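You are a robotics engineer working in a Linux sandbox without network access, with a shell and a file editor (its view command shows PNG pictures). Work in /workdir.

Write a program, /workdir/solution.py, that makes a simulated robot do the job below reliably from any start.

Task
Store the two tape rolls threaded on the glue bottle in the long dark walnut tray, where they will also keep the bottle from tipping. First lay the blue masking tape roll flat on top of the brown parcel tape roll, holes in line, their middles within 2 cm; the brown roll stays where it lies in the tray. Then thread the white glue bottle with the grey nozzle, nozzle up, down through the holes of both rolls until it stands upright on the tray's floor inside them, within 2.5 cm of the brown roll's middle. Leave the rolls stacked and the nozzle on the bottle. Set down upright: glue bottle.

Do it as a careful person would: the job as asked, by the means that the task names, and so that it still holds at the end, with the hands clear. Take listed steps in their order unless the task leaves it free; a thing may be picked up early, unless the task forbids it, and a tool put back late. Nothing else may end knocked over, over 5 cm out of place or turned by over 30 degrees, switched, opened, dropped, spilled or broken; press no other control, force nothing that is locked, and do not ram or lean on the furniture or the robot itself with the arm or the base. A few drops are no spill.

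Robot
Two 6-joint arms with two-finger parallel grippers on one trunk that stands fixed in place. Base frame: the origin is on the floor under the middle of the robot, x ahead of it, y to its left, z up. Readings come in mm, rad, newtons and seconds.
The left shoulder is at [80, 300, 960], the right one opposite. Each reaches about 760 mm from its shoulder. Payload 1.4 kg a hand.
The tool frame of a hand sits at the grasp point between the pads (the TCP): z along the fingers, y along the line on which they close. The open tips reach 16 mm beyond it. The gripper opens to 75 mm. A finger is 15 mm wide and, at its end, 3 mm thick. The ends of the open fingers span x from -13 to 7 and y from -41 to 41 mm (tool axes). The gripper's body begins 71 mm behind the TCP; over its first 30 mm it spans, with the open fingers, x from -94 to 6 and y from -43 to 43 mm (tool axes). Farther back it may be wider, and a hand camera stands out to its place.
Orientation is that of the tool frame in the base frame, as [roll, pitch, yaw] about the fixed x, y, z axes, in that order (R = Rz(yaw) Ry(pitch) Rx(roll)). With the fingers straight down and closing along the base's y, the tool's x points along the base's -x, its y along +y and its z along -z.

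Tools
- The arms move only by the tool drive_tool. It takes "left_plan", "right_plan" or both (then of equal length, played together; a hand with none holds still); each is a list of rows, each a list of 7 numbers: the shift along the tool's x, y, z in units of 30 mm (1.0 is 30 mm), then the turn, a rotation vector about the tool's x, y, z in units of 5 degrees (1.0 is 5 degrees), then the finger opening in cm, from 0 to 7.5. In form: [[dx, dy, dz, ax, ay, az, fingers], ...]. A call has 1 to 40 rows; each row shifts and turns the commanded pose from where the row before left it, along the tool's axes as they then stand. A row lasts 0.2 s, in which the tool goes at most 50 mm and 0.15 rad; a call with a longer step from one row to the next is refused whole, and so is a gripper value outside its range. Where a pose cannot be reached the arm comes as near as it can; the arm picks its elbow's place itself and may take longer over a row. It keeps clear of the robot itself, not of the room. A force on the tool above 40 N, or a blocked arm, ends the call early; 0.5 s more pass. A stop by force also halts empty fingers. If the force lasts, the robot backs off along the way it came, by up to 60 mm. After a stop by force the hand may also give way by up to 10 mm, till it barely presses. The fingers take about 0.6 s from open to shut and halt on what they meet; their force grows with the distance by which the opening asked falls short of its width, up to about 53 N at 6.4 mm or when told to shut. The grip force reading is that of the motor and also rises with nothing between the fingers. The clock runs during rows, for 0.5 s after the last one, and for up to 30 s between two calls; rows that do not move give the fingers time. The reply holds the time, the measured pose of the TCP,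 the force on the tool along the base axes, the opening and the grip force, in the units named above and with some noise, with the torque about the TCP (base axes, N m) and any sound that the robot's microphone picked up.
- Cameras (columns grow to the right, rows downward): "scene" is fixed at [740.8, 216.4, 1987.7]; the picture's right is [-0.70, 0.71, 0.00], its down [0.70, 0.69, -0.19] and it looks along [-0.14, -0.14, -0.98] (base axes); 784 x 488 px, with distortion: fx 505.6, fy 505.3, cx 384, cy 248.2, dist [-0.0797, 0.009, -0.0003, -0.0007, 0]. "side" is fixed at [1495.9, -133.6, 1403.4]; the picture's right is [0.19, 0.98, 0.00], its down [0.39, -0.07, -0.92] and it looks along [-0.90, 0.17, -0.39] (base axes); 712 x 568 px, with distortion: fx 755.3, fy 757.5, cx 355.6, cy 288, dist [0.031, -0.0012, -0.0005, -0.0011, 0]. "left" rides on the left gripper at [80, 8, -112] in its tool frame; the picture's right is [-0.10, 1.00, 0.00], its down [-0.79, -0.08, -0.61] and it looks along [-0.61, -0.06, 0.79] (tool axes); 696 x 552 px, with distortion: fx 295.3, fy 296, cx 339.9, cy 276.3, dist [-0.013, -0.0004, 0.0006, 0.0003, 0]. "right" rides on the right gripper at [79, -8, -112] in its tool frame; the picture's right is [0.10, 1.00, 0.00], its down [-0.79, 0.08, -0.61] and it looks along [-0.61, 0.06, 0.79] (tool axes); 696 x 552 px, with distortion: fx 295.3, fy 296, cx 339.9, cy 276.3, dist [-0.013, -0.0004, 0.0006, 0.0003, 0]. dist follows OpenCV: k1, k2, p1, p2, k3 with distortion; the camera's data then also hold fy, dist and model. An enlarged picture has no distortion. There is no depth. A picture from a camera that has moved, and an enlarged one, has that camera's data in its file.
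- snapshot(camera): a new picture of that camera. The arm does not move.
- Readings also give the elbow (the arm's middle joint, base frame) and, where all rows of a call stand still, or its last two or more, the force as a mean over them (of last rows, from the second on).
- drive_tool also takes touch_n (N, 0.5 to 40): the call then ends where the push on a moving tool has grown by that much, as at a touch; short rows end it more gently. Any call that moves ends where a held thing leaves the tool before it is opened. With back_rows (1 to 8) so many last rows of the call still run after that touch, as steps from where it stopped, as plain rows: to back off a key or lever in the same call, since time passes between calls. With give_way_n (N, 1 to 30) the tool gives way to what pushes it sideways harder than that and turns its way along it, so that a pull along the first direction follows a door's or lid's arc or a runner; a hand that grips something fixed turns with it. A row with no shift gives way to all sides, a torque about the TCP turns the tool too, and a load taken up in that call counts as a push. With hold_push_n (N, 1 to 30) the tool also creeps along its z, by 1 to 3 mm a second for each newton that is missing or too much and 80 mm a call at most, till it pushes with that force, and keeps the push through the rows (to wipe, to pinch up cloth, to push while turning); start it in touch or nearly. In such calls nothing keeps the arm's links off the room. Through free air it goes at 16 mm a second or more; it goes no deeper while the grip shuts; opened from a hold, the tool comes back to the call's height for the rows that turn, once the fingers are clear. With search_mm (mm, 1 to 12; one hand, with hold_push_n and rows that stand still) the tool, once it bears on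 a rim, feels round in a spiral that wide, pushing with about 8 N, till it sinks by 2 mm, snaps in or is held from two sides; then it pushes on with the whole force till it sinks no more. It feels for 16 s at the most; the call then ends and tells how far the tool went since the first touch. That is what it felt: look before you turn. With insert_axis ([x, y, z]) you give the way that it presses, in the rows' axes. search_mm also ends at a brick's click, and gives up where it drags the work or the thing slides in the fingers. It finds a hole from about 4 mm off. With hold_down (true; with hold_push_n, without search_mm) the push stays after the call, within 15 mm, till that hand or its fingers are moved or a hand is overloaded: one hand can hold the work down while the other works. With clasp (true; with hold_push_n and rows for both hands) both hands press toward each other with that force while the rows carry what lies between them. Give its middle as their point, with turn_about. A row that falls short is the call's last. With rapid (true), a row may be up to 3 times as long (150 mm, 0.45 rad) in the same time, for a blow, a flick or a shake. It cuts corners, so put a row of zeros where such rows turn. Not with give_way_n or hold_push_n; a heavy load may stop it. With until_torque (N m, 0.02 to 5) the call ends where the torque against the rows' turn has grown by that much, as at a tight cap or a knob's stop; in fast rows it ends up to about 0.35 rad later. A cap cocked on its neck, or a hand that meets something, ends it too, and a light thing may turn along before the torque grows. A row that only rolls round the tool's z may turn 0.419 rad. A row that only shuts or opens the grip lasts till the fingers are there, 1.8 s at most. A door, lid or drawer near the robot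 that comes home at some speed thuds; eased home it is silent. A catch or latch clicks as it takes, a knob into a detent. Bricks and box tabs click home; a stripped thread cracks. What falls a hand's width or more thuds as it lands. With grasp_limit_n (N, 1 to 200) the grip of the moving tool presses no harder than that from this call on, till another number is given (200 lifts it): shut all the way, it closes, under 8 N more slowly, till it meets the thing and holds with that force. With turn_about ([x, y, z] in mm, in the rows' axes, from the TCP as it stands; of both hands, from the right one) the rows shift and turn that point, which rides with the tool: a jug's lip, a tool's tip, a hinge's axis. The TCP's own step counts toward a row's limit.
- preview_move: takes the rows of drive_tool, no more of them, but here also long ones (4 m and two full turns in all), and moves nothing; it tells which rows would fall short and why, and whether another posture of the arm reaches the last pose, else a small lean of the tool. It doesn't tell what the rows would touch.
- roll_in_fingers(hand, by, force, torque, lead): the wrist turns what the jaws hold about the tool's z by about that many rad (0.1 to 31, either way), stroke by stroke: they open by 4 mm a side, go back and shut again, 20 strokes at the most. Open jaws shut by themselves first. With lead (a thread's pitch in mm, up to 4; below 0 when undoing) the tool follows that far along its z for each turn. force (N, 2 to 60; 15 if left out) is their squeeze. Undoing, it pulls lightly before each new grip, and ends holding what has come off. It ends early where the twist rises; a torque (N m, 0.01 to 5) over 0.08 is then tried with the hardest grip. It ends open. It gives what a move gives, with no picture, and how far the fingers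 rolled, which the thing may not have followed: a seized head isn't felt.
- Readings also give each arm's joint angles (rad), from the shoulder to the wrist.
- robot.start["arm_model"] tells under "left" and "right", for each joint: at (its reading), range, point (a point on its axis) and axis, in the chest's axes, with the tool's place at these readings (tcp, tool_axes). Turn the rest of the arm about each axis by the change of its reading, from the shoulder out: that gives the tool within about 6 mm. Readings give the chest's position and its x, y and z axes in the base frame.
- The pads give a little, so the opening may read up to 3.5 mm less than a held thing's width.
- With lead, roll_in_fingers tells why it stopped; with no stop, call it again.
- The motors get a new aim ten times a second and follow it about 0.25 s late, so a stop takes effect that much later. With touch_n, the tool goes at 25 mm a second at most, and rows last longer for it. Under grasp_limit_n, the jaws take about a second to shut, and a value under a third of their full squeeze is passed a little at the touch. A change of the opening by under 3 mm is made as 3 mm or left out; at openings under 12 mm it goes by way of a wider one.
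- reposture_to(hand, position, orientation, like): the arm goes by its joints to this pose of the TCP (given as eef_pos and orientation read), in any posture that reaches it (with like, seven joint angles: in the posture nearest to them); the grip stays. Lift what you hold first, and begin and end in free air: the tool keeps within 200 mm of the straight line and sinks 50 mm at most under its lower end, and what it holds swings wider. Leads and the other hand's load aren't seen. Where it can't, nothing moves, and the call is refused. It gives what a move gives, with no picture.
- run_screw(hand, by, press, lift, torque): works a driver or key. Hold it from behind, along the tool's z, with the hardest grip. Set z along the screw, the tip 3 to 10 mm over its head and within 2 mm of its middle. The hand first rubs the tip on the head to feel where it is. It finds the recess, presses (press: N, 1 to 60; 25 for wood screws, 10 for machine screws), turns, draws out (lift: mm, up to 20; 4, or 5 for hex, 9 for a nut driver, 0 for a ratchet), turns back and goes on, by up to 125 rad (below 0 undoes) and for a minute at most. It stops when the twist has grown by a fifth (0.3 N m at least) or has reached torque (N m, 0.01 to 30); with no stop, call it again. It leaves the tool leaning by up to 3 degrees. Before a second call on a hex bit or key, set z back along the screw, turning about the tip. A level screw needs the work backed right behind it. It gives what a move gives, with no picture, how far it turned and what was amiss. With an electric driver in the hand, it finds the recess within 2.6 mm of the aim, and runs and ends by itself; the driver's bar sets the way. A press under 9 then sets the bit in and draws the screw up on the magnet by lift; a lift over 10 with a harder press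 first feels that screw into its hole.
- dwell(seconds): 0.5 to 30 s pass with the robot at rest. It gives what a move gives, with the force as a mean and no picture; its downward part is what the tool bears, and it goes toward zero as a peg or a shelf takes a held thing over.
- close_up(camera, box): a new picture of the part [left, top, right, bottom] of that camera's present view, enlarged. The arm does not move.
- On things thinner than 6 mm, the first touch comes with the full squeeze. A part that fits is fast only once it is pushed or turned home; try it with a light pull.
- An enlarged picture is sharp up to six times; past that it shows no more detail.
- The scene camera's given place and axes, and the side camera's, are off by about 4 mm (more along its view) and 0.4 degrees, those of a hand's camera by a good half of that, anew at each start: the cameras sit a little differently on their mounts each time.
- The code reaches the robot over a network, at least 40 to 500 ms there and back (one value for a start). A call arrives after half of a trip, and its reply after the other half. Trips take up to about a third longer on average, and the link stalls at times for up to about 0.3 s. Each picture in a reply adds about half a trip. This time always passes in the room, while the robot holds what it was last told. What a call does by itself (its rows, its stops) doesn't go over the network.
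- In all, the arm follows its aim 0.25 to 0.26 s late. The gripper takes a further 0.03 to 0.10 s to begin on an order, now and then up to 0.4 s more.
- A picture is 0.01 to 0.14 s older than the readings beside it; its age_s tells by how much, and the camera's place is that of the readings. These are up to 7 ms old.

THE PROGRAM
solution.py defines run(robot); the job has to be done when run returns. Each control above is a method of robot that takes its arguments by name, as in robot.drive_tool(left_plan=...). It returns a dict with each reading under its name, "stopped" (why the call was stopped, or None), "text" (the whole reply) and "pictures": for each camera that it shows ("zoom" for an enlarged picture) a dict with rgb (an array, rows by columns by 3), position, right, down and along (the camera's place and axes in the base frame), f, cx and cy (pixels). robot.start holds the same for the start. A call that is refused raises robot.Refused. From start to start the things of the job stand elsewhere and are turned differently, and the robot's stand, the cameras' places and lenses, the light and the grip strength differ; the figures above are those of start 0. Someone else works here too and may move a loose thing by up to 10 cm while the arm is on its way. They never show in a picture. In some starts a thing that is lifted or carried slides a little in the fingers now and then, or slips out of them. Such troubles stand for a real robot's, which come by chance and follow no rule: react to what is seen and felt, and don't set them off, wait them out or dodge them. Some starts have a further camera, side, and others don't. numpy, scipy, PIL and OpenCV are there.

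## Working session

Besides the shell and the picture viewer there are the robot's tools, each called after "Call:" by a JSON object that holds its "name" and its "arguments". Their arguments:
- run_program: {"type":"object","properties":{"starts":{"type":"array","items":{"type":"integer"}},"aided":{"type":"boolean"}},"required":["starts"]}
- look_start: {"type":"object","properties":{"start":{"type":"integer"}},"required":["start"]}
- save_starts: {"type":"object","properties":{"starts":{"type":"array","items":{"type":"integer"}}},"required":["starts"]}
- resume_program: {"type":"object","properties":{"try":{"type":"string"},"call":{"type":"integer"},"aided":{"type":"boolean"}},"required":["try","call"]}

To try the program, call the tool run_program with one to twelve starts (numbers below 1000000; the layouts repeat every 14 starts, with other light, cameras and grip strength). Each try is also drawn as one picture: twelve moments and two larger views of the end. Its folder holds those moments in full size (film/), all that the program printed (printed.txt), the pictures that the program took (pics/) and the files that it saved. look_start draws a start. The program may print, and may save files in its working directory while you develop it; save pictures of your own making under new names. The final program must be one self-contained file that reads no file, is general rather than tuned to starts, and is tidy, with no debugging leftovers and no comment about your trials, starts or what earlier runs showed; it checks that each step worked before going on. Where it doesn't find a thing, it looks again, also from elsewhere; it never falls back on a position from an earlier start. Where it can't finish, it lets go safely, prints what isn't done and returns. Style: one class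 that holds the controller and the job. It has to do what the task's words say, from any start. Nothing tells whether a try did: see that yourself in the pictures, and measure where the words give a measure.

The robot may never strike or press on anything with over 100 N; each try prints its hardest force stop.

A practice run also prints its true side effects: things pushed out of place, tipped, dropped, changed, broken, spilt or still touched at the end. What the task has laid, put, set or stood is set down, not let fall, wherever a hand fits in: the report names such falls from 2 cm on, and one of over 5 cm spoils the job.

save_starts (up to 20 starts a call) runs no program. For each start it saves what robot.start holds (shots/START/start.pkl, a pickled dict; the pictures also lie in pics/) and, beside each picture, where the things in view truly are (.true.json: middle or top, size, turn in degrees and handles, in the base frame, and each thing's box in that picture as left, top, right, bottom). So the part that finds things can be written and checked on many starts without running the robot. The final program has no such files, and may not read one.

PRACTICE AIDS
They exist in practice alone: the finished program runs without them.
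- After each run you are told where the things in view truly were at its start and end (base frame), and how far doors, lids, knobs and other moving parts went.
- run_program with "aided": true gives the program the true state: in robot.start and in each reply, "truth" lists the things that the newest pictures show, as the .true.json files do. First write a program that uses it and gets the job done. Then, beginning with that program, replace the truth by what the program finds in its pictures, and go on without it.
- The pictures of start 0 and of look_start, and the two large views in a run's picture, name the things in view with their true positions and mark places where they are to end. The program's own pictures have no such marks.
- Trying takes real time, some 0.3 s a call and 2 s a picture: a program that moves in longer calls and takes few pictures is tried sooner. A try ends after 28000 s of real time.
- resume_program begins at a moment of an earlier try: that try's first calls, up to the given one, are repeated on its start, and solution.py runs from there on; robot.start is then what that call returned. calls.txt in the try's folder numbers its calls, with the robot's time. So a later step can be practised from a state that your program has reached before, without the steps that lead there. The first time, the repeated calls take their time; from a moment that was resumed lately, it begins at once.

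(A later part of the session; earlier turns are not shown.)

View /workdir/view/a.png

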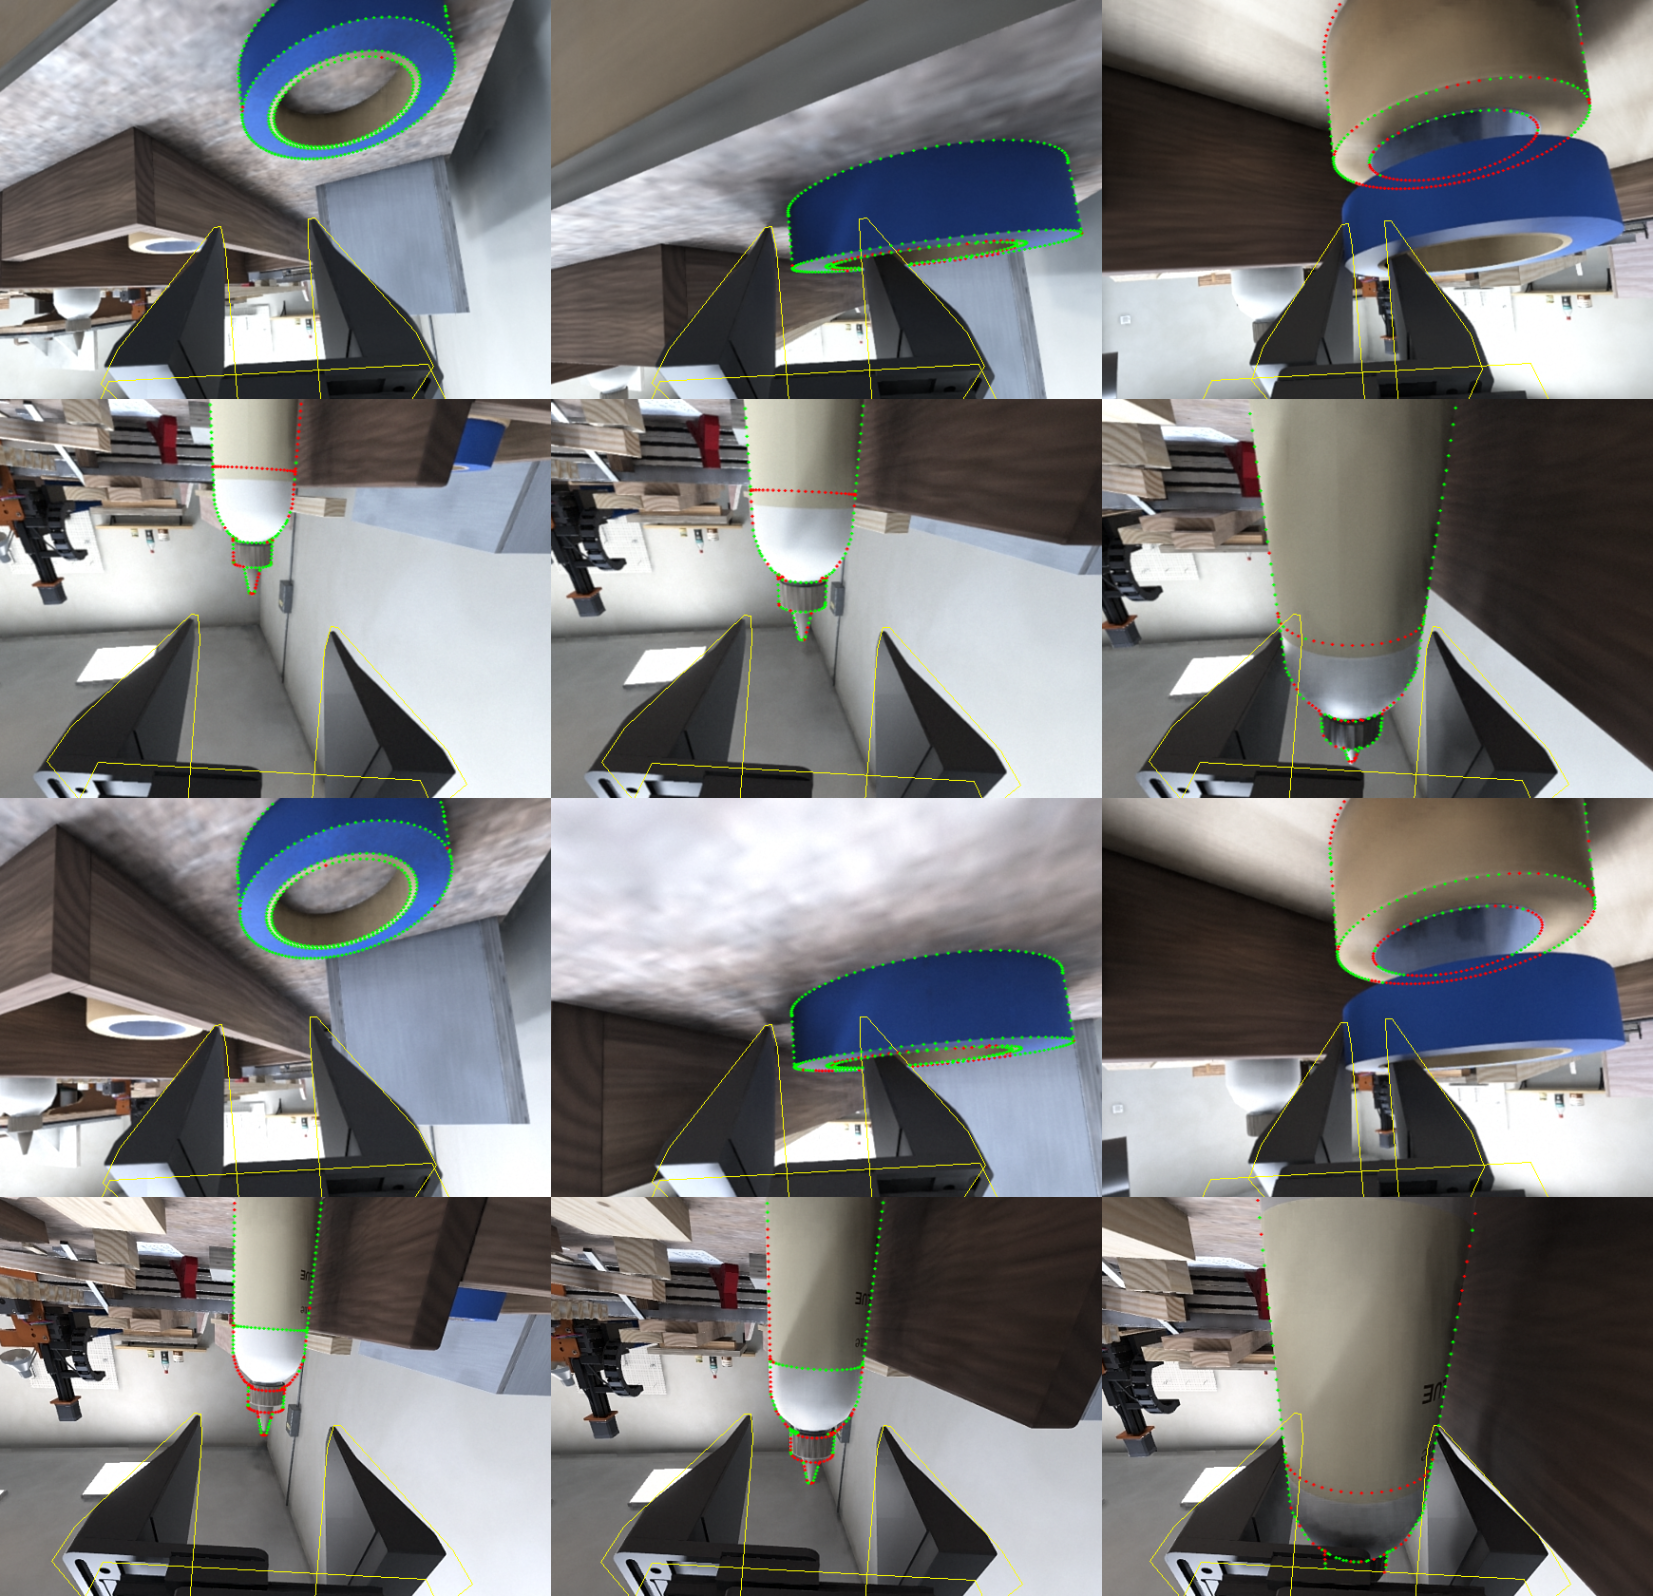

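```bash
cd /workdir && ls && cat aided_v1.py
```

```text
aided_v1.py
cam.py
g1.py
g2.py
j1.py
k1.py
k2.py
k3.py
kin.py
l1.py
mont.py
pics
runs
shots
solution.py
start0
t1.py
t2.py
tools_overview.py
v1.py
v2.py
view
vis.py
import numpy as np, pickle
from scipy.spatial.transform import Rotation as Rot
np.set_printoptions(precision=1,suppress=True,linewidth=200)
IDX=[0,1,3,4,5,6]
FR=np.array([4,13,9,7,5,5])*1e-3
UP=np.array([0,0,1.])
def toolR(psi,th): return Rot.from_euler('ZY',[psi,180-th],degrees=True).as_matrix()
def rodr(a,t):
    K=np.array([[0,-a[2],a[1]],[a[2],0,-a[0]],[-a[1],a[0],0]])
    return np.eye(3)+np.sin(t)*K+(1-np.cos(t))*K@K
def rv(R): return Rot.from_matrix(R).as_rotvec()
class Arm:
    def __init__(s,start,hand):
        m=start['arm_model'][hand]; idx=IDX
        s.at=np.array(m['at'])[idx]; s.rng=np.array(m['range'])[idx]
        s.P=np.array(m['point'])[idx]+np.array(start['chest position']); s.A=np.array(m['axis'])[idx]; s.A/=np.linalg.norm(s.A,axis=1)[:,None]
        s.tcp=np.array(m['tcp'])+np.array(start['chest position']); s.R0=Rot.from_matrix(np.array(m['tool_axes']).T).as_matrix()
        s.rng[2,0]=0.3
    def fk(s,q,full=False):
        R=np.eye(3); t=np.zeros(3); pts=[]; axs=[]
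        for i in range(6):
            pts.append(R@s.P[i]+t); axs.append(R@s.A[i])
            Ri=rodr(s.A[i],q[i]-s.at[i]); t=R@(s.P[i]-Ri@s.P[i])+t; R=R@Ri
        if full: return R@s.tcp+t,R@s.R0,np.array(pts),np.array(axs)
        return R@s.tcp+t,R@s.R0
    def ik(s,p,R,q0=None,n=60):
        q=np.array(s.at if q0 is None else q0,float)
        for it in range(n):
            pp,RR,pts,axs=s.fk(q,True)
            e=np.r_[p-pp,200*rv(R@RR.T)]
            if np.linalg.norm(e)<0.02: break
            J=np.vstack([np.cross(axs,pp-pts).T,200*axs.T])
            dq=np.linalg.solve(J.T@J+30*np.eye(6),J.T@e)
            dq*=min(1,0.4/np.abs(dq).max())
            q=np.clip(q+dq,s.rng[:,0],s.rng[:,1])
        return q,np.linalg.norm(e)
class J:
    def __init__(s,robot):
        s.robot=robot; s.r=robot.start; s.arm={h:Arm(s.r,h) for h in ('left','right')}
        s.cmd={h:s.pose(h) for h in s.arm}; s.grip={h:75 for h in s.arm}; s.log=[]; s.jlog=[]
        s.truth={}; s.load={h:(0,np.zeros(3)) for h in s.arm}; s.trim={h:np.zeros(6) for h in s.arm}
        s.upd(s.r)
    def upd(s,r):
        for t in r.get('truth') or []:
            s.truth[t['name']]=t
    def pose(s,h): return np.array(s.r[h+'_eef_pos']),Rot.from_euler('xyz',s.r[h+'_orientation']).as_matrix()
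    def q(s,h): return np.array(s.r[h+'_joint angles'])[IDX]
    def drive(s,h,targets,step=30,**kw):
        p0,R0=s.cmd[h]; rows=[]; poses=[s.cmd[h]]
        for p1,R1 in targets:
            w=rv(R0.T@R1); n=int(max(1,np.ceil(max(np.linalg.norm(p1-p0)/step,np.linalg.norm(w)/0.1))))
            R=R0
            for i in range(n):
                rows.append([float(v) for v in (*(R.T@(p1-p0)/n/30),*(np.degrees(w)/n/5),s.grip[h]/10)]); R=R@Rot.from_rotvec(w/n).as_matrix()
                poses.append((p0+(p1-p0)*(i+1)/n,R))
            p0,R0=p1,R1
        q0=s.q(h)
        s.r=s.robot.drive_tool(**{h+'_plan':rows},**kw)
        s.cmd[h]=poses[-1]
        if s.r['stopped'] or 'out of reach' in s.r['text']:
            print('STOP',s.r['text'].split('\n')[-1],[l for l in s.r['text'].split('\n') if 'reach' in l])
            pm=s.pose(h)[0]; best=None
            for (a,Ra),(b,Rb) in zip(poses,poses[1:]):
                t=np.clip((pm-a)@(b-a)/max(1e-9,(b-a)@(b-a)),0,1); c=a+t*(b-a); d=np.linalg.norm(c-pm)
                if best is None or d<best[0]: best=(d,c,Ra@Rot.from_rotvec(t*rv(Ra.T@Rb)).as_matrix())
            s.cmd[h]=best[1:]
        qc,_=s.arm[h].ik(*s.cmd[h],s.q(h))
        s.jlog.append((h,q0,qc,s.arm[h].ik(*s.pose(h),s.q(h))[0],s.r['stopped'],s.load[h]))
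        return s.r['stopped']
    def aim(s,h,q,way,push=0):
        p,R,pts,axs=s.arm[h].fk(q,True); w,at=s.load[h]
        tau=np.cross(axs,p+R@at-pts)@UP*(w-push)
        return q+tau/(1000*np.array([80,80,80,12,12,12]))+way*FR+s.trim[h]
    def goto(s,h,p,R,via=(),fine=3,step=30,push=0,learn=True,**kw):
        p=np.array(p,float); A=s.arm[h]
        for it in range(fine+1):
            qm=A.ik(*s.pose(h),s.q(h))[0]; q=qm; T=[]
            for pp,RR in list(via if it==0 else [])+[(p,R)]:
                qt,e=A.ik(np.array(pp,float),RR,q)
                if e>1: print('UNREACH',pp,e)
                way=np.clip((qt-q)/0.003,-1,1); q=qt
                T.append(A.fk(s.aim(h,qt,way,push)))
            st=s.drive(h,T,step,**kw)
            pm,Rm=s.pose(h); ep=pm-p; er=np.degrees(rv(Rm@R.T))
            if learn and not st:
                s.trim[h]+=np.clip(0.6*(qt-A.ik(pm,Rm,qt)[0]),-.02,.02)
            print('   goto',h,p,it,ep,er,'elbow %.2f'%qt[2],(s.trim[h]*1e3).round())
            if st or (np.linalg.norm(ep)<2 and np.linalg.norm(er)<0.7): break
        return st
    def fingers(s,h,g,n=4,**kw):
        s.grip[h]=g; s.r=s.robot.drive_tool(**{h+'_plan':[[0,0,0,0,0,0,g/10]]*n},**kw)
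        print('fingers',g,s.r[h+'_finger_gap'],s.r[h+'_finger_force'],s.r['stopped'])
    def shot(s,tag,h,at):
        r=s.robot.snapshot(camera=h); s.upd(r)
        c=s.robot.start['pictures']['scene']; d=np.array(at)-c['position']; z=d@c['along']
        u=c['cx']+c['f']*(d@c['right'])/z; v=c['cy']+c['f']*(d@c['down'])/z; w=c['f']*170/z
        r2=s.robot.close_up(camera='scene',box=[max(0,u-w*1.2),max(0,v-w*.75),min(784,u+w*1.2),min(488,v+w*.75)]); s.upd(r2)
        s.log.append(dict(tag=tag,hand=h,pose=s.pose(h),q=s.q(h),gap=s.r[h+'_finger_gap'],cam=r['pictures'][h],scene=r2['pictures']['zoom'],truth=dict(s.truth)))
        p,R=s.pose(h); T=s.truth
        print('SHOT',tag,{n[:8]:(T[n]['centre'],T[n]['tilt']) for n in ('masking tape','glue bottle','glue nozzle cap','parcel tape roll')})
        if h=='left': print('    roll in tool',R.T@(np.array(T['masking tape']['centre'])-p))
        else:
            a=np.array(T['glue nozzle cap']['centre'])-T['glue bottle']['centre']
            print('    bottle in tool',R.T@(np.array(T['glue bottle']['centre'])-p),np.degrees(R.T@a/np.linalg.norm(a)))
    def run(s):
        T=s.truth; blue=np.array(T['masking tape']['centre'])+[0,0,.5]; brown=np.array(T['parcel tape roll']['centre']); bot=np.array(T['glue bottle']['centre'])
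        s.shot('start','left',brown); s.shot('start','left',blue); s.shot('start','right',bot)
        h='left'; s.grip[h]=46
        th=48; R=toolR(-20,th); g=blue-47*R[:,1]+7.5*UP
        p0,R0=s.pose(h)
        s.goto(h,g+70*UP-30*R[:,2],R,via=[(p0+[0,0,100],R0)]); s.shot('hover',h,blue)
        s.goto(h,g+35*UP,R); s.shot('hover2',h,blue)
        s.goto(h,g,R,step=10); s.shot('at',h,blue)
        s.fingers(h,0); s.shot('shut',h,blue)
        s.load[h]=(1.0,np.array([5,47,5.]))
        s.goto(h,g+90*UP,R,step=20,fine=0); s.shot('lift',h,blue)
        R=toolR(-45,th+4); t=brown+[0,0,24+12.5]; g=t-47*R[:,1]+7.5*UP
        s.goto(h,g+30*UP,R,step=20); s.shot('over',h,t)
        R=toolR(-45,th+1)
        s.goto(h,g+12*UP,R,step=20); s.shot('over2',h,t)
        s.load[h]=(0,np.zeros(3))
        s.goto(h,g-3*UP,R,step=5,fine=0,push=1,learn=False); s.shot('down',h,t)
        s.goto(h,*s.pose(h),fine=0,learn=False)
        s.fingers(h,40); s.shot('open',h,t)
        R=toolR(-45,th+6)
        s.goto(h,g+50*UP,R,fine=0,step=15)
        s.goto(h,[420,280,1000],toolR(-10,40),fine=0); s.shot('away',h,t)
        s.r=s.robot.reposture_to(hand=h,position=[400,280,950],orientation=[float(v) for v in Rot.from_matrix(toolR(-10,30)).as_euler('xyz')]); s.cmd[h]=(np.array([400,280,950.]),toolR(-10,30))
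        print('repost',s.pose(h)[0],s.r['t'],s.r['text'].split('\n')[-1])
        s.goto(h,[420,280,1000],toolR(-10,40),fine=0);s.goto(h,[420,280,950],toolR(-10,40),fine=0)
        h='right'; th=80; d=30; hh=106; psi=9; s.grip[h]=69
        R=toolR(psi,th); g=np.array([bot[0],bot[1],860+hh])+d*R[:,2]; fw=np.array([np.cos(np.radians(psi)),np.sin(np.radians(psi)),0])
        p0,R0=s.pose(h)
        s.goto(h,g+50*UP-130*fw,R,via=[(p0+[0,0,110],R0),(np.array([450,-250,1050.]),toolR(psi,50))]); s.shot('hover',h,bot)
        s.goto(h,g+35*UP-70*fw,R); s.shot('hover2',h,bot)
        s.goto(h,g+20*UP,R,step=15); s.shot('hover3',h,bot)
        s.goto(h,g,R,step=10); s.shot('at',h,bot)
        s.fingers(h,0); s.shot('shut',h,bot)
        s.load[h]=(2.8,np.array([35,0,-24.]))
        s.goto(h,g+30*UP,R,step=15); s.shot('lift0',h,bot)
        def hold(foot,psi,tilt):
            R=toolR(psi,th+tilt); ax=R@toolR(psi,th).T@UP
            return np.array(foot)+hh*ax+d*R[:,2],R
        s.goto(h,*hold([bot[0],bot[1],975],psi,8),step=20); s.shot('lift',h,bot)
        s.goto(h,*hold([brown[0],brown[1],975],24,8),step=20); s.shot('over',h,brown)
        s.goto(h,*hold([brown[0],brown[1],950],24,6),step=20); s.shot('over2',h,brown)
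        st=s.goto(h,*hold([brown[0],brown[1],910],24,3),step=10,fine=1); s.shot('in',h,brown)
        st=s.goto(h,*hold([brown[0],brown[1],880],24,0),step=10,fine=1); s.shot('in2',h,brown)
        s.load[h]=(0,np.zeros(3))
        s.goto(h,*hold([brown[0],brown[1],863],24,0),step=5,push=1,learn=False,fine=0); s.shot('down',h,brown)
        s.goto(h,*s.pose(h),fine=0,learn=False)
        s.fingers(h,75); s.shot('open',h,brown)
        s.goto(h,*hold([brown[0],brown[1],950],24,5),step=15,fine=0); s.shot('up',h,brown)
        s.goto(h,*hold([brown[0]-110,brown[1]-50,990],24,5),step=20,fine=0); s.shot('away',h,brown)
def run(robot):
    import io,contextlib
    buf=io.StringIO()
    j=J(robot)
    try:
        with contextlib.redirect_stdout(buf): j.run()
    finally: pickle.dump((j.log,j.jlog),open('log.pkl','wb')); open('out.txt','w').write(buf.getvalue())
```

```bash
cd /workdir && cat vis.py && cat t1.py && cat t2.py && cat mont.py cam.py kin.py
```

```text
import cv2
import numpy as np
from scipy.spatial.transform import Rotation

UP = np.array([0.0, 0.0, 1.0])

# Round things as profiles from the foot up: (radius, height, whether a line shows there).
BLUE = dict(hole=38.0, profile=[(56, 0, 1), (56, 25, 1), (41, 25, 1), (38, 25, 1)])
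BROWN = dict(hole=37.0, profile=[(54.3, 0, 1), (54.3, 48, 1), (37.5, 48, 1)])
BOTTLE = dict(hole=-1.0, profile=[
    (26, 0, 1), (27, 3, 0), (27, 15, 1), (27, 92, 1), (27, 112, 0), (24, 122, 0), (18, 131, 0),
    (12, 135, 0), (14.5, 135, 1), (14.5, 152, 1), (7, 153, 1), (2, 176, 1)])


def unit(v):
    return v / np.linalg.norm(v, axis=-1, keepdims=True)


def turn(rotvec):
    return Rotation.from_rotvec(rotvec).as_matrix()


def camera_axes(pic):
    return np.array([pic["right"], pic["down"], pic["along"]])


def project(pic, points):
    """Pixels of base-frame points."""
    seen = (points - pic["position"]) @ camera_axes(pic).T
    x, y = np.moveaxis(seen[..., :2] / np.maximum(seen[..., 2:], 1.0), -1, 0)
    k1, k2, p1, p2, _ = pic.get("dist", np.zeros(5))
    r2 = np.minimum(x * x + y * y, 3.0)
    gain = 1 + k1 * r2 + k2 * r2 * r2
    u = x * gain + 2 * p1 * x * y + p2 * (r2 + 2 * x * x)
    v = y * gain + 2 * p2 * x * y + p1 * (r2 + 2 * y * y)
    return np.stack([pic["cx"] + pic["f"] * u, pic["cy"] + pic.get("fy", pic["f"]) * v], -1)


def sample(image, pixels):
    """Values of a float image at a 2-d array of pixels; zero outside it."""
    pixels = pixels.astype(np.float32)
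    return cv2.remap(image, pixels[..., 0], pixels[..., 1], cv2.INTER_LINEAR)


def edge_tensor(rgb, blur=0.8):
    """Per pixel: the squared colour gradient, and its direction as a double angle."""
    image = cv2.GaussianBlur(np.log(rgb.astype(np.float32) + 20), (0, 0), blur)
    gx, gy = cv2.Scharr(image, -1, 1, 0) / 32, cv2.Scharr(image, -1, 0, 1) / 32
    return np.dstack([(gx * gx + gy * gy).sum(2), (gx * gx - gy * gy).sum(2), 2 * (gx * gy).sum(2)])


def blueness(rgb):
    r, g, b = np.moveaxis(rgb.astype(np.float32), -1, 0)
    return (b - (r + g) / 2) / (b + (r + g) / 2 + 15)


def outline(shape, eye, spacing=4.0):
    """Points and tangents of the lines that a round thing shows to an eye, in its own frame."""
    r, z, marked = np.array(shape["profile"], float).T
    far, bearing = np.hypot(eye[0], eye[1]), np.arctan2(eye[1], eye[0])
    dr, dz = np.diff(r), np.diff(z)
    points, tangents = [], []
    for i in range(len(r)):
        a = np.linspace(0, 2 * np.pi, max(8, int(2 * np.pi * r[i] / spacing)), endpoint=False)
        if not marked[i]:
            faces = [dz[k] * (far * np.cos(a - bearing) - r[i]) > dr[k] * (eye[2] - z[i]) for k in (i - 1, i)]
            a = a[faces[0] != faces[1]]
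        points.append(np.c_[r[i] * np.cos(a), r[i] * np.sin(a), z[i] + 0 * a])
        tangents.append(np.c_[-np.sin(a), np.cos(a), 0 * a])
    for i in np.flatnonzero(dz > 1.5):
        grazing = (r[i] + dr[i] / dz[i] * (eye[2] - z[i])) / max(far, 1e-6)
        if abs(grazing) < 1:
            sine = far / np.linalg.norm(eye)
            count = int(np.ceil(np.hypot(dr[i], dz[i] * sine) / spacing))
            share = (np.arange(count)[:, None] + 0.5) / count
            for a in bearing + np.arccos(grazing) * np.array([-1, 1]):
                out = np.array([np.cos(a), np.sin(a), 0])
                along = dr[i] * out + dz[i] * UP
                points.append(r[i] * out + z[i] * UP + share * along)
                tangents.append(np.tile(unit(along), (count, 1)))
    points, tangents = np.vstack(points), np.vstack(tangents)
    way = points[:, None] + unit(eye - points)[:, None] * np.geomspace(2, 170, 30)[:, None]
    radius, height = np.hypot(way[..., 0], way[..., 1]), way[..., 2]
    wall = np.interp(height, z + 1e-3 * np.arange(len(z)), r, left=0, right=0)
    hidden = ((radius < wall - 0.4) & (radius > shape["hole"] + 0.6)).any(1)
    return points[~hidden], tangents[~hidden]


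def normals(pic, points, tangents):
    pixels = project(pic, points)
    along = unit(project(pic, points + 0.3 * tangents) - pixels + 1e-9)
    return pixels, along[..., ::-1] * [1, -1]


def double_angle(n):
    return np.stack([n[..., 0] ** 2 - n[..., 1] ** 2, 2 * n[..., 0] * n[..., 1]], -1)


def agreement(tensor, blur=1.0, floor=0.03):
    """Edge directions of unit strength, as a double angle per pixel."""
    return cv2.GaussianBlur(tensor[..., 1:] / (tensor[..., :1] + floor ** 2), (0, 0), blur)


def match(pic, field, points, tangents, shifts):
    """How well the lines agree with the picture's edges after each of many shifts."""
    pixels, normal = normals(pic, points, tangents)
    wanted = double_angle(normal)
    return np.concatenate([
        (sample(field, project(pic, points + part[:, None])) * wanted).sum(-1).mean(-1)
        for part in np.array_split(shifts, len(shifts) // 4000 + 1)])


def fit(pic, tensor, lines, x0, mean, spread, reaches=(6, 4, 3, 2, 2)):
    """Draws a model's lines onto the picture's edges.

    lines(x) gives a function of the parameters that returns points and tangents.
    Returns the parameters, their information and the share of the lines that found an edge.
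    """
    x = np.array(x0, float)
    prior = np.linalg.inv(spread)
    for reach in reaches:
        placed = lines(x)
        pixels, normal = normals(pic, *placed(x))
        offsets = np.arange(-reach, reach + 0.01, 0.25)
        across = sample(tensor, pixels[:, None] + offsets[:, None] * normal[:, None])
        strength = np.sqrt(np.maximum((across[..., 1:] * double_angle(normal)[:, None]).sum(-1), 0))
        peaks = (strength >= np.roll(strength, 1, 1)) & (strength > np.roll(strength, -1, 1))
        peaks[:, [0, -1]] = False
        merit = peaks * strength / (strength + 0.06) * np.exp(-(offsets / reach) ** 2)
        best = merit.argmax(1)
        weight, gap = merit.max(1), offsets[best]
        steps = np.sqrt(np.diag(spread)) * 1e-3
        slope = np.stack([((project(pic, placed(x + step)[0]) - pixels) * normal).sum(1) / step.sum()
                          for step in np.diag(steps)], 1)
        change = np.zeros(len(x))
        for _ in range(5):
            miss = gap - slope @ change
            trust = 0.25 * weight / (1 + (miss / (0.3 * reach)) ** 2) ** 2
            information = slope.T @ (slope * trust[:, None])
            change = np.linalg.solve(information + prior, slope.T @ (trust * gap) + prior @ (mean - x))
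        x += change
    found = (weight > 0.2) & (np.abs(miss) < 1.2)
    return x, information, found


from scipy.spatial import ConvexHull


def box(xs, ys, zs):
    return np.array([[x, y, z] for x in xs for y in ys for z in zs], float)


def hand_parts(opening, lens):
    """Corners of the convex parts of a hand in its tool frame; lens is its camera there."""
    parts = []
    for side in (-1, 1):
        plate = [(7, 0, 16), (-8, 0, 16), (-62, 0, -38), (-92, 0, -48), (-92, 0, -71), (10, 0, -71),
                 (7, 3.5, 16), (-8, 3.5, 16), (10, 22, -60), (10, 22, -71), (-92, 12, -52), (-92, 12, -71)]
        parts.append((np.array(plate) + [0, opening / 2, 0]) * [1, side, 1])
    a = np.arange(8) * np.pi / 4
    ring = np.c_[np.cos(a), np.sin(a)] * 30
    parts.append(box((-94, 6), (-46, 46), (-90, -68)))
    parts.append(np.array([(x - 44, y, z) for x, y in ring for z in (-197, -90)]))
    parts.append(np.array([(x, y, z - 167) for y, z in ring for x in (-140, -70)]))
    place, axes = lens
    cube = place + box((-12, 12), (-12, 12), (-26, -2)) @ axes
    parts.append(box((-15, 80), cube[:, 1].mean() + np.array([-6, 6]), (-128, -116)))
    parts.append(cube)
    return parts


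def in_sight(points, eye, parts):
    """Whether the sight lines to the points pass all the convex parts."""
    free = np.ones(len(points), bool)
    for corners in parts:
        faces = ConvexHull(corners).equations
        near = faces[:, :3] @ eye + faces[:, 3]
        rate = (points - eye) @ faces[:, :3].T + 1e-9
        cross = -near / rate
        enter = np.where(rate < 0, cross, 0).max(1)
        leave = np.where(rate > 0, cross, 0.98).min(1)
        free &= np.maximum(enter, 0) >= np.minimum(leave, 0.98)
    return free
from vis import *
import pickle,sys
from mont import mont
np.set_printoptions(precision=1,suppress=True,linewidth=200)
def rigid(shape,pic,foot):
    def lines(x):
        R=turn(x[3:]); P,T=outline(shape,R.T@(pic['position']-foot-x[:3]),2.5)
        return lambda y:(P@turn(y[3:]).T+foot+y[:3],T@turn(y[3:]).T)
    return lines
def grid(*rs): return np.stack(np.meshgrid(*rs,indexing='ij'),-1).reshape(-1,len(rs))
def draw(pic,P,found,w=200):
    im=cv2.resize(pic['rgb'][:,:,::-1],None,fx=2,fy=2,interpolation=cv2.INTER_CUBIC); uv=project(pic,P)*2+.5
    for p,f in zip(uv,found): cv2.circle(im,tuple((p*8).astype(int)),12,(0,255,0) if f else (0,0,255),-1,cv2.LINE_AA,3)
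    c=((uv.min(0)+uv.max(0))/2).astype(int); im=cv2.copyMakeBorder(im,w,w,w,w,0); c=np.clip(c,0,None)
    return im[c[1]:c[1]+2*w,c[0]:c[0]+2*w].copy()
if __name__=='__main__':
  ims=[]
  for r in (0,8,2,11):
    log,_=pickle.load(open(f'runs/005_start{r}/log.pkl','rb'))
    for k,shape,name,hh in ((0,BROWN,'parcel tape roll',24),(1,BLUE,'masking tape',12),(2,BOTTLE,'glue bottle',74),(8,BLUE,'masking tape',12),(21,BOTTLE,'glue bottle',74)):
        l=log[k]; pic=l['scene']; foot=np.array(l['truth'][name]['centre'])-hh*UP
        ten=edge_tensor(pic['rgb']); P,T=outline(shape,pic['position']-foot,3)
        a=np.arange(-20,20.1,1); S=grid(a,a,[0.]); sc=match(pic,agreement(ten),P+foot,T,S); b=S[sc.argmax()]
        x0=np.r_[b,0,0,0]; L=rigid(shape,pic,foot)
        ang=0.003 if k<3 else 0.1
        x,inf,found=fit(pic,ten,L,x0,x0*[1,1,0,0,0,0],np.diag(np.array([10,10,1,ang,ang,.001])**2))
        print(r,k,name[:6],b,'%.2f'%sc.max(),'2nd %.2f'%sc[np.linalg.norm(S-b,axis=1)>6].max(),x[:3],np.degrees(x[3:]),'%.2f'%found.mean())
        ims.append(draw(pic,L(x)(x)[0],found if len(found)==len(L(x)(x)[0]) else np.ones(9999),240))
  mont(ims,5,'view/a.png',0.75)
from t1 import *
def lens(l):
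    p,R=l['pose']; c=l['cam']; return R.T@(c['position']-p),camera_axes(c)@R
def hull(im,pic,parts):
    for c in parts:
        uv=project(pic,c).astype(np.float32); cv2.polylines(im,[cv2.convexHull(uv).astype(np.int32)],True,(0,255,255),1)
def handfit(l,shape,foot,show=None):
    p,R=l['pose']; pic=l['cam']; ten=edge_tensor(pic['rgb']); fld=agreement(ten,1.5)
    parts=[c@R.T+p for c in hand_parts(l['gap'],lens(l))[:5]]
    H,W=pic['rgb'].shape[:2]
    # x = (shift, turn) of the hand; world point -> read frame
    def back(P,x): return (P-p-x[:3])@turn(x[3:])+p
    def lines(x):
        eye=turn(x[3:])@(pic['position']-p)+p+x[:3]
        P,T=outline(shape,eye-foot,3); P=P+foot
        uv=project(pic,back(P,x)); ok=in_sight(back(P,x),pic['position'],parts)&(uv>3).all(1)&(uv<[W-4,H-4]).all(1)
        P,T=P[ok],T[ok]
        return lambda y:(back(P,y),T@turn(y[3:]))
    best=[]
    a=np.arange(-18,18.1,3); S=grid(a,a,a)
    for w in grid([-4,0,4],[-4,0,4]):
        x=np.r_[0,0,0,np.radians(w),0]; sc=match(pic,fld,*lines(x)(x),S); x[:3]=-turn(x[3:])@S[sc.argmax()]
        best.append((sc.max(),x))
    best.sort(key=lambda b:-b[0]); out=[]
    for sc,x in best[:3]:
        x,inf,found=fit(pic,ten,lines,x,np.zeros(6),np.diag(np.array([8,8,8,.06,.06,.06])**2),(6,4,4,3,3,2,2))
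        out.append((match(pic,agreement(ten),*lines(x)(x),np.zeros((1,3)))[0],x,inf,found))
    sc,x,inf,found=max(out,key=lambda o:o[0])
    cov=np.linalg.inv(inf+np.diag(np.array([8,8,8,.06,.06,.06])**-2.))
    if show is not None:
        im=pic['rgb'][:,:,::-1].copy(); hull(im,pic,parts); P=lines(x)(x)[0]
        for q,f in zip(project(pic,P),list(found)+[1]*99): cv2.circle(im,tuple((q*8).astype(int)),8,(0,255,0) if f else (0,0,255),-1,cv2.LINE_AA,3)
        show.append(im[:420,60:640])
    return x,sc,found.mean(),np.sqrt(np.diag(cov))
if __name__=='__main__':
  ims=[]
  for r in (0,8,2,11):
    log,_=pickle.load(open(f'runs/005_start{r}/log.pkl','rb'))
    for k in (3,4,5,8,9,13,14,15,16,26,27):
        l=log[k]; shape,name,hh=(BLUE,'masking tape',12) if k<6 else (BROWN,'parcel tape roll',24) if k<10 else (BOTTLE,'glue bottle',74)
        foot=np.array(l['truth'][name]['centre'])-hh*UP
        x,sc,fo,sd=handfit(l,shape,foot,ims if r in (0,2) and k in (3,5,8,13,14,16) else None)
        print('%2d %2d %-6s'%(r,k,l['tag']),'%5.1f %5.1f %5.1f |%5.1f %5.1f %5.1f'%(*x[:3],*np.degrees(x[3:])),'sc %.2f f %.2f'%(sc,fo),sd[:3],np.degrees(sd[3:]))
  mont(ims,3,'view/a.png',0.95)
import sys, cv2, numpy as np
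def mont(files, cols, out, scale=1.0, labels=None):
    ims=[cv2.imread(f) if isinstance(f,str) else f for f in files]
    ims=[cv2.resize(i,None,fx=scale,fy=scale,interpolation=cv2.INTER_AREA if scale<1 else cv2.INTER_CUBIC) for i in ims]
    h=max(i.shape[0] for i in ims); w=max(i.shape[1] for i in ims)
    rows=(len(ims)+cols-1)//cols
    M=np.zeros((rows*h,cols*w,3),np.uint8)
    for k,i in enumerate(ims):
        r,c=divmod(k,cols); M[r*h:r*h+i.shape[0],c*w:c*w+i.shape[1]]=i
        if labels: cv2.putText(M,str(labels[k]),(c*w+5,r*h+20),0,0.6,(0,255,255),2)
    cv2.imwrite(out,M)
if __name__=='__main__':
    mont(sys.argv[4:],int(sys.argv[2]),sys.argv[1],float(sys.argv[3]),[f.split('/')[-1] for f in sys.argv[4:]])
import numpy as np, json, cv2, pickle
def load(path):
    c=json.load(open(path.replace('.png','.json'))); c={k:(np.array(v) if isinstance(v,list) else v) for k,v in c.items()}
    c['rgb']=cv2.imread(path)[:,:,::-1].copy(); return c
def K(c): return np.array([[c['f'],0,c['cx']],[0,c.get('fy',c['f']),c['cy']],[0,0,1.]])
def axes(c): return np.array([c['right'],c['down'],c['along']])
def proj(c,P):
    q=(np.atleast_2d(P)-c['position'])@axes(c).T
    return cv2.projectPoints(q.reshape(-1,1,3).astype(float),np.zeros(3),np.zeros(3),K(c),np.array(c.get('dist',[0]*5),float))[0].reshape(-1,2)
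def ray(c,uv):
    n=cv2.undistortPoints(np.array(uv,float).reshape(-1,1,2),K(c),np.array(c.get('dist',[0]*5),float)).reshape(-1,2)
    d=np.c_[n,np.ones(len(n))]@axes(c); return d/np.linalg.norm(d,axis=1)[:,None]
def tri(obs):
    A=np.zeros((3,3));b=np.zeros(3)
    for c,uv in obs:
        d=ray(c,uv)[0]; M=np.eye(3)-np.outer(d,d); A+=M;b+=M@c['position']
    P=np.linalg.solve(A,b); return P.round(1),[np.linalg.norm(proj(c,P)[0]-uv).round(1) for c,uv in obs]
def onz(c,uv,z):
    d=ray(c,uv); return c['position']+d*((z-c['position'][2])/d[:,2])[:,None]
import numpy as np, pickle
from scipy.spatial.transform import Rotation as Rot
from scipy.optimize import least_squares
S=pickle.load(open('/workdir/shots/0/start.pkl','rb'))
def rodr(a,t):
    K=np.array([[0,-a[2],a[1]],[a[2],0,-a[0]],[-a[1],a[0],0]])
    return np.eye(3)+np.sin(t)*K+(1-np.cos(t))*K@K
class Arm:
    def __init__(s,start,hand):
        m=start['arm_model'][hand]; idx=[0,1,3,4,5,6]
        s.at=np.array(m['at'])[idx]; s.rng=np.array(m['range'])[idx]
        s.P=np.array(m['point'])[idx]+np.array(start['chest position']); s.A=np.array(m['axis'])[idx]; s.A/=np.linalg.norm(s.A,axis=1)[:,None]
        s.tcp=np.array(m['tcp'])+np.array(start['chest position']); s.R0=Rot.from_matrix(np.array(m['tool_axes']).T).as_matrix()
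    def fk(s,q,full=False):
        R=np.eye(3); t=np.zeros(3); pts=[]; axs=[]
        for i in range(6):
            pts.append(R@s.P[i]+t); axs.append(R@s.A[i])
            Ri=rodr(s.A[i],q[i]-s.at[i]); t=R@(s.P[i]-Ri@s.P[i])+t; R=R@Ri
        if full: return R@s.tcp+t,R@s.R0,np.array(pts),np.array(axs)
        return R@s.tcp+t,R@s.R0
    def ik(s,p,R,q0=None,n=60):
        q=np.array(s.at if q0 is None else q0,float)
        for it in range(n):
            pp,RR,pts,axs=s.fk(q,True)
            e=np.r_[p-pp,200*Rot.from_matrix(R@RR.T).as_rotvec()]
            if np.linalg.norm(e)<0.05: break
            J=np.vstack([np.cross(axs,pp-pts).T,200*axs.T])
            dq=np.linalg.solve(J.T@J+100*np.eye(6),J.T@e)
            dq*=min(1,0.4/np.abs(dq).max())
            q=np.clip(q+dq,s.rng[:,0],s.rng[:,1])
        return q,np.linalg.norm(e)
def toolR(psi,th,roll=0):
    "heading psi (deg), tilt th from straight down (deg, + = camera below)"
    R=Rot.from_euler('ZY',[psi,180-th],degrees=True).as_matrix()
    return R@Rot.from_euler('z',roll,degrees=True).as_matrix()
```

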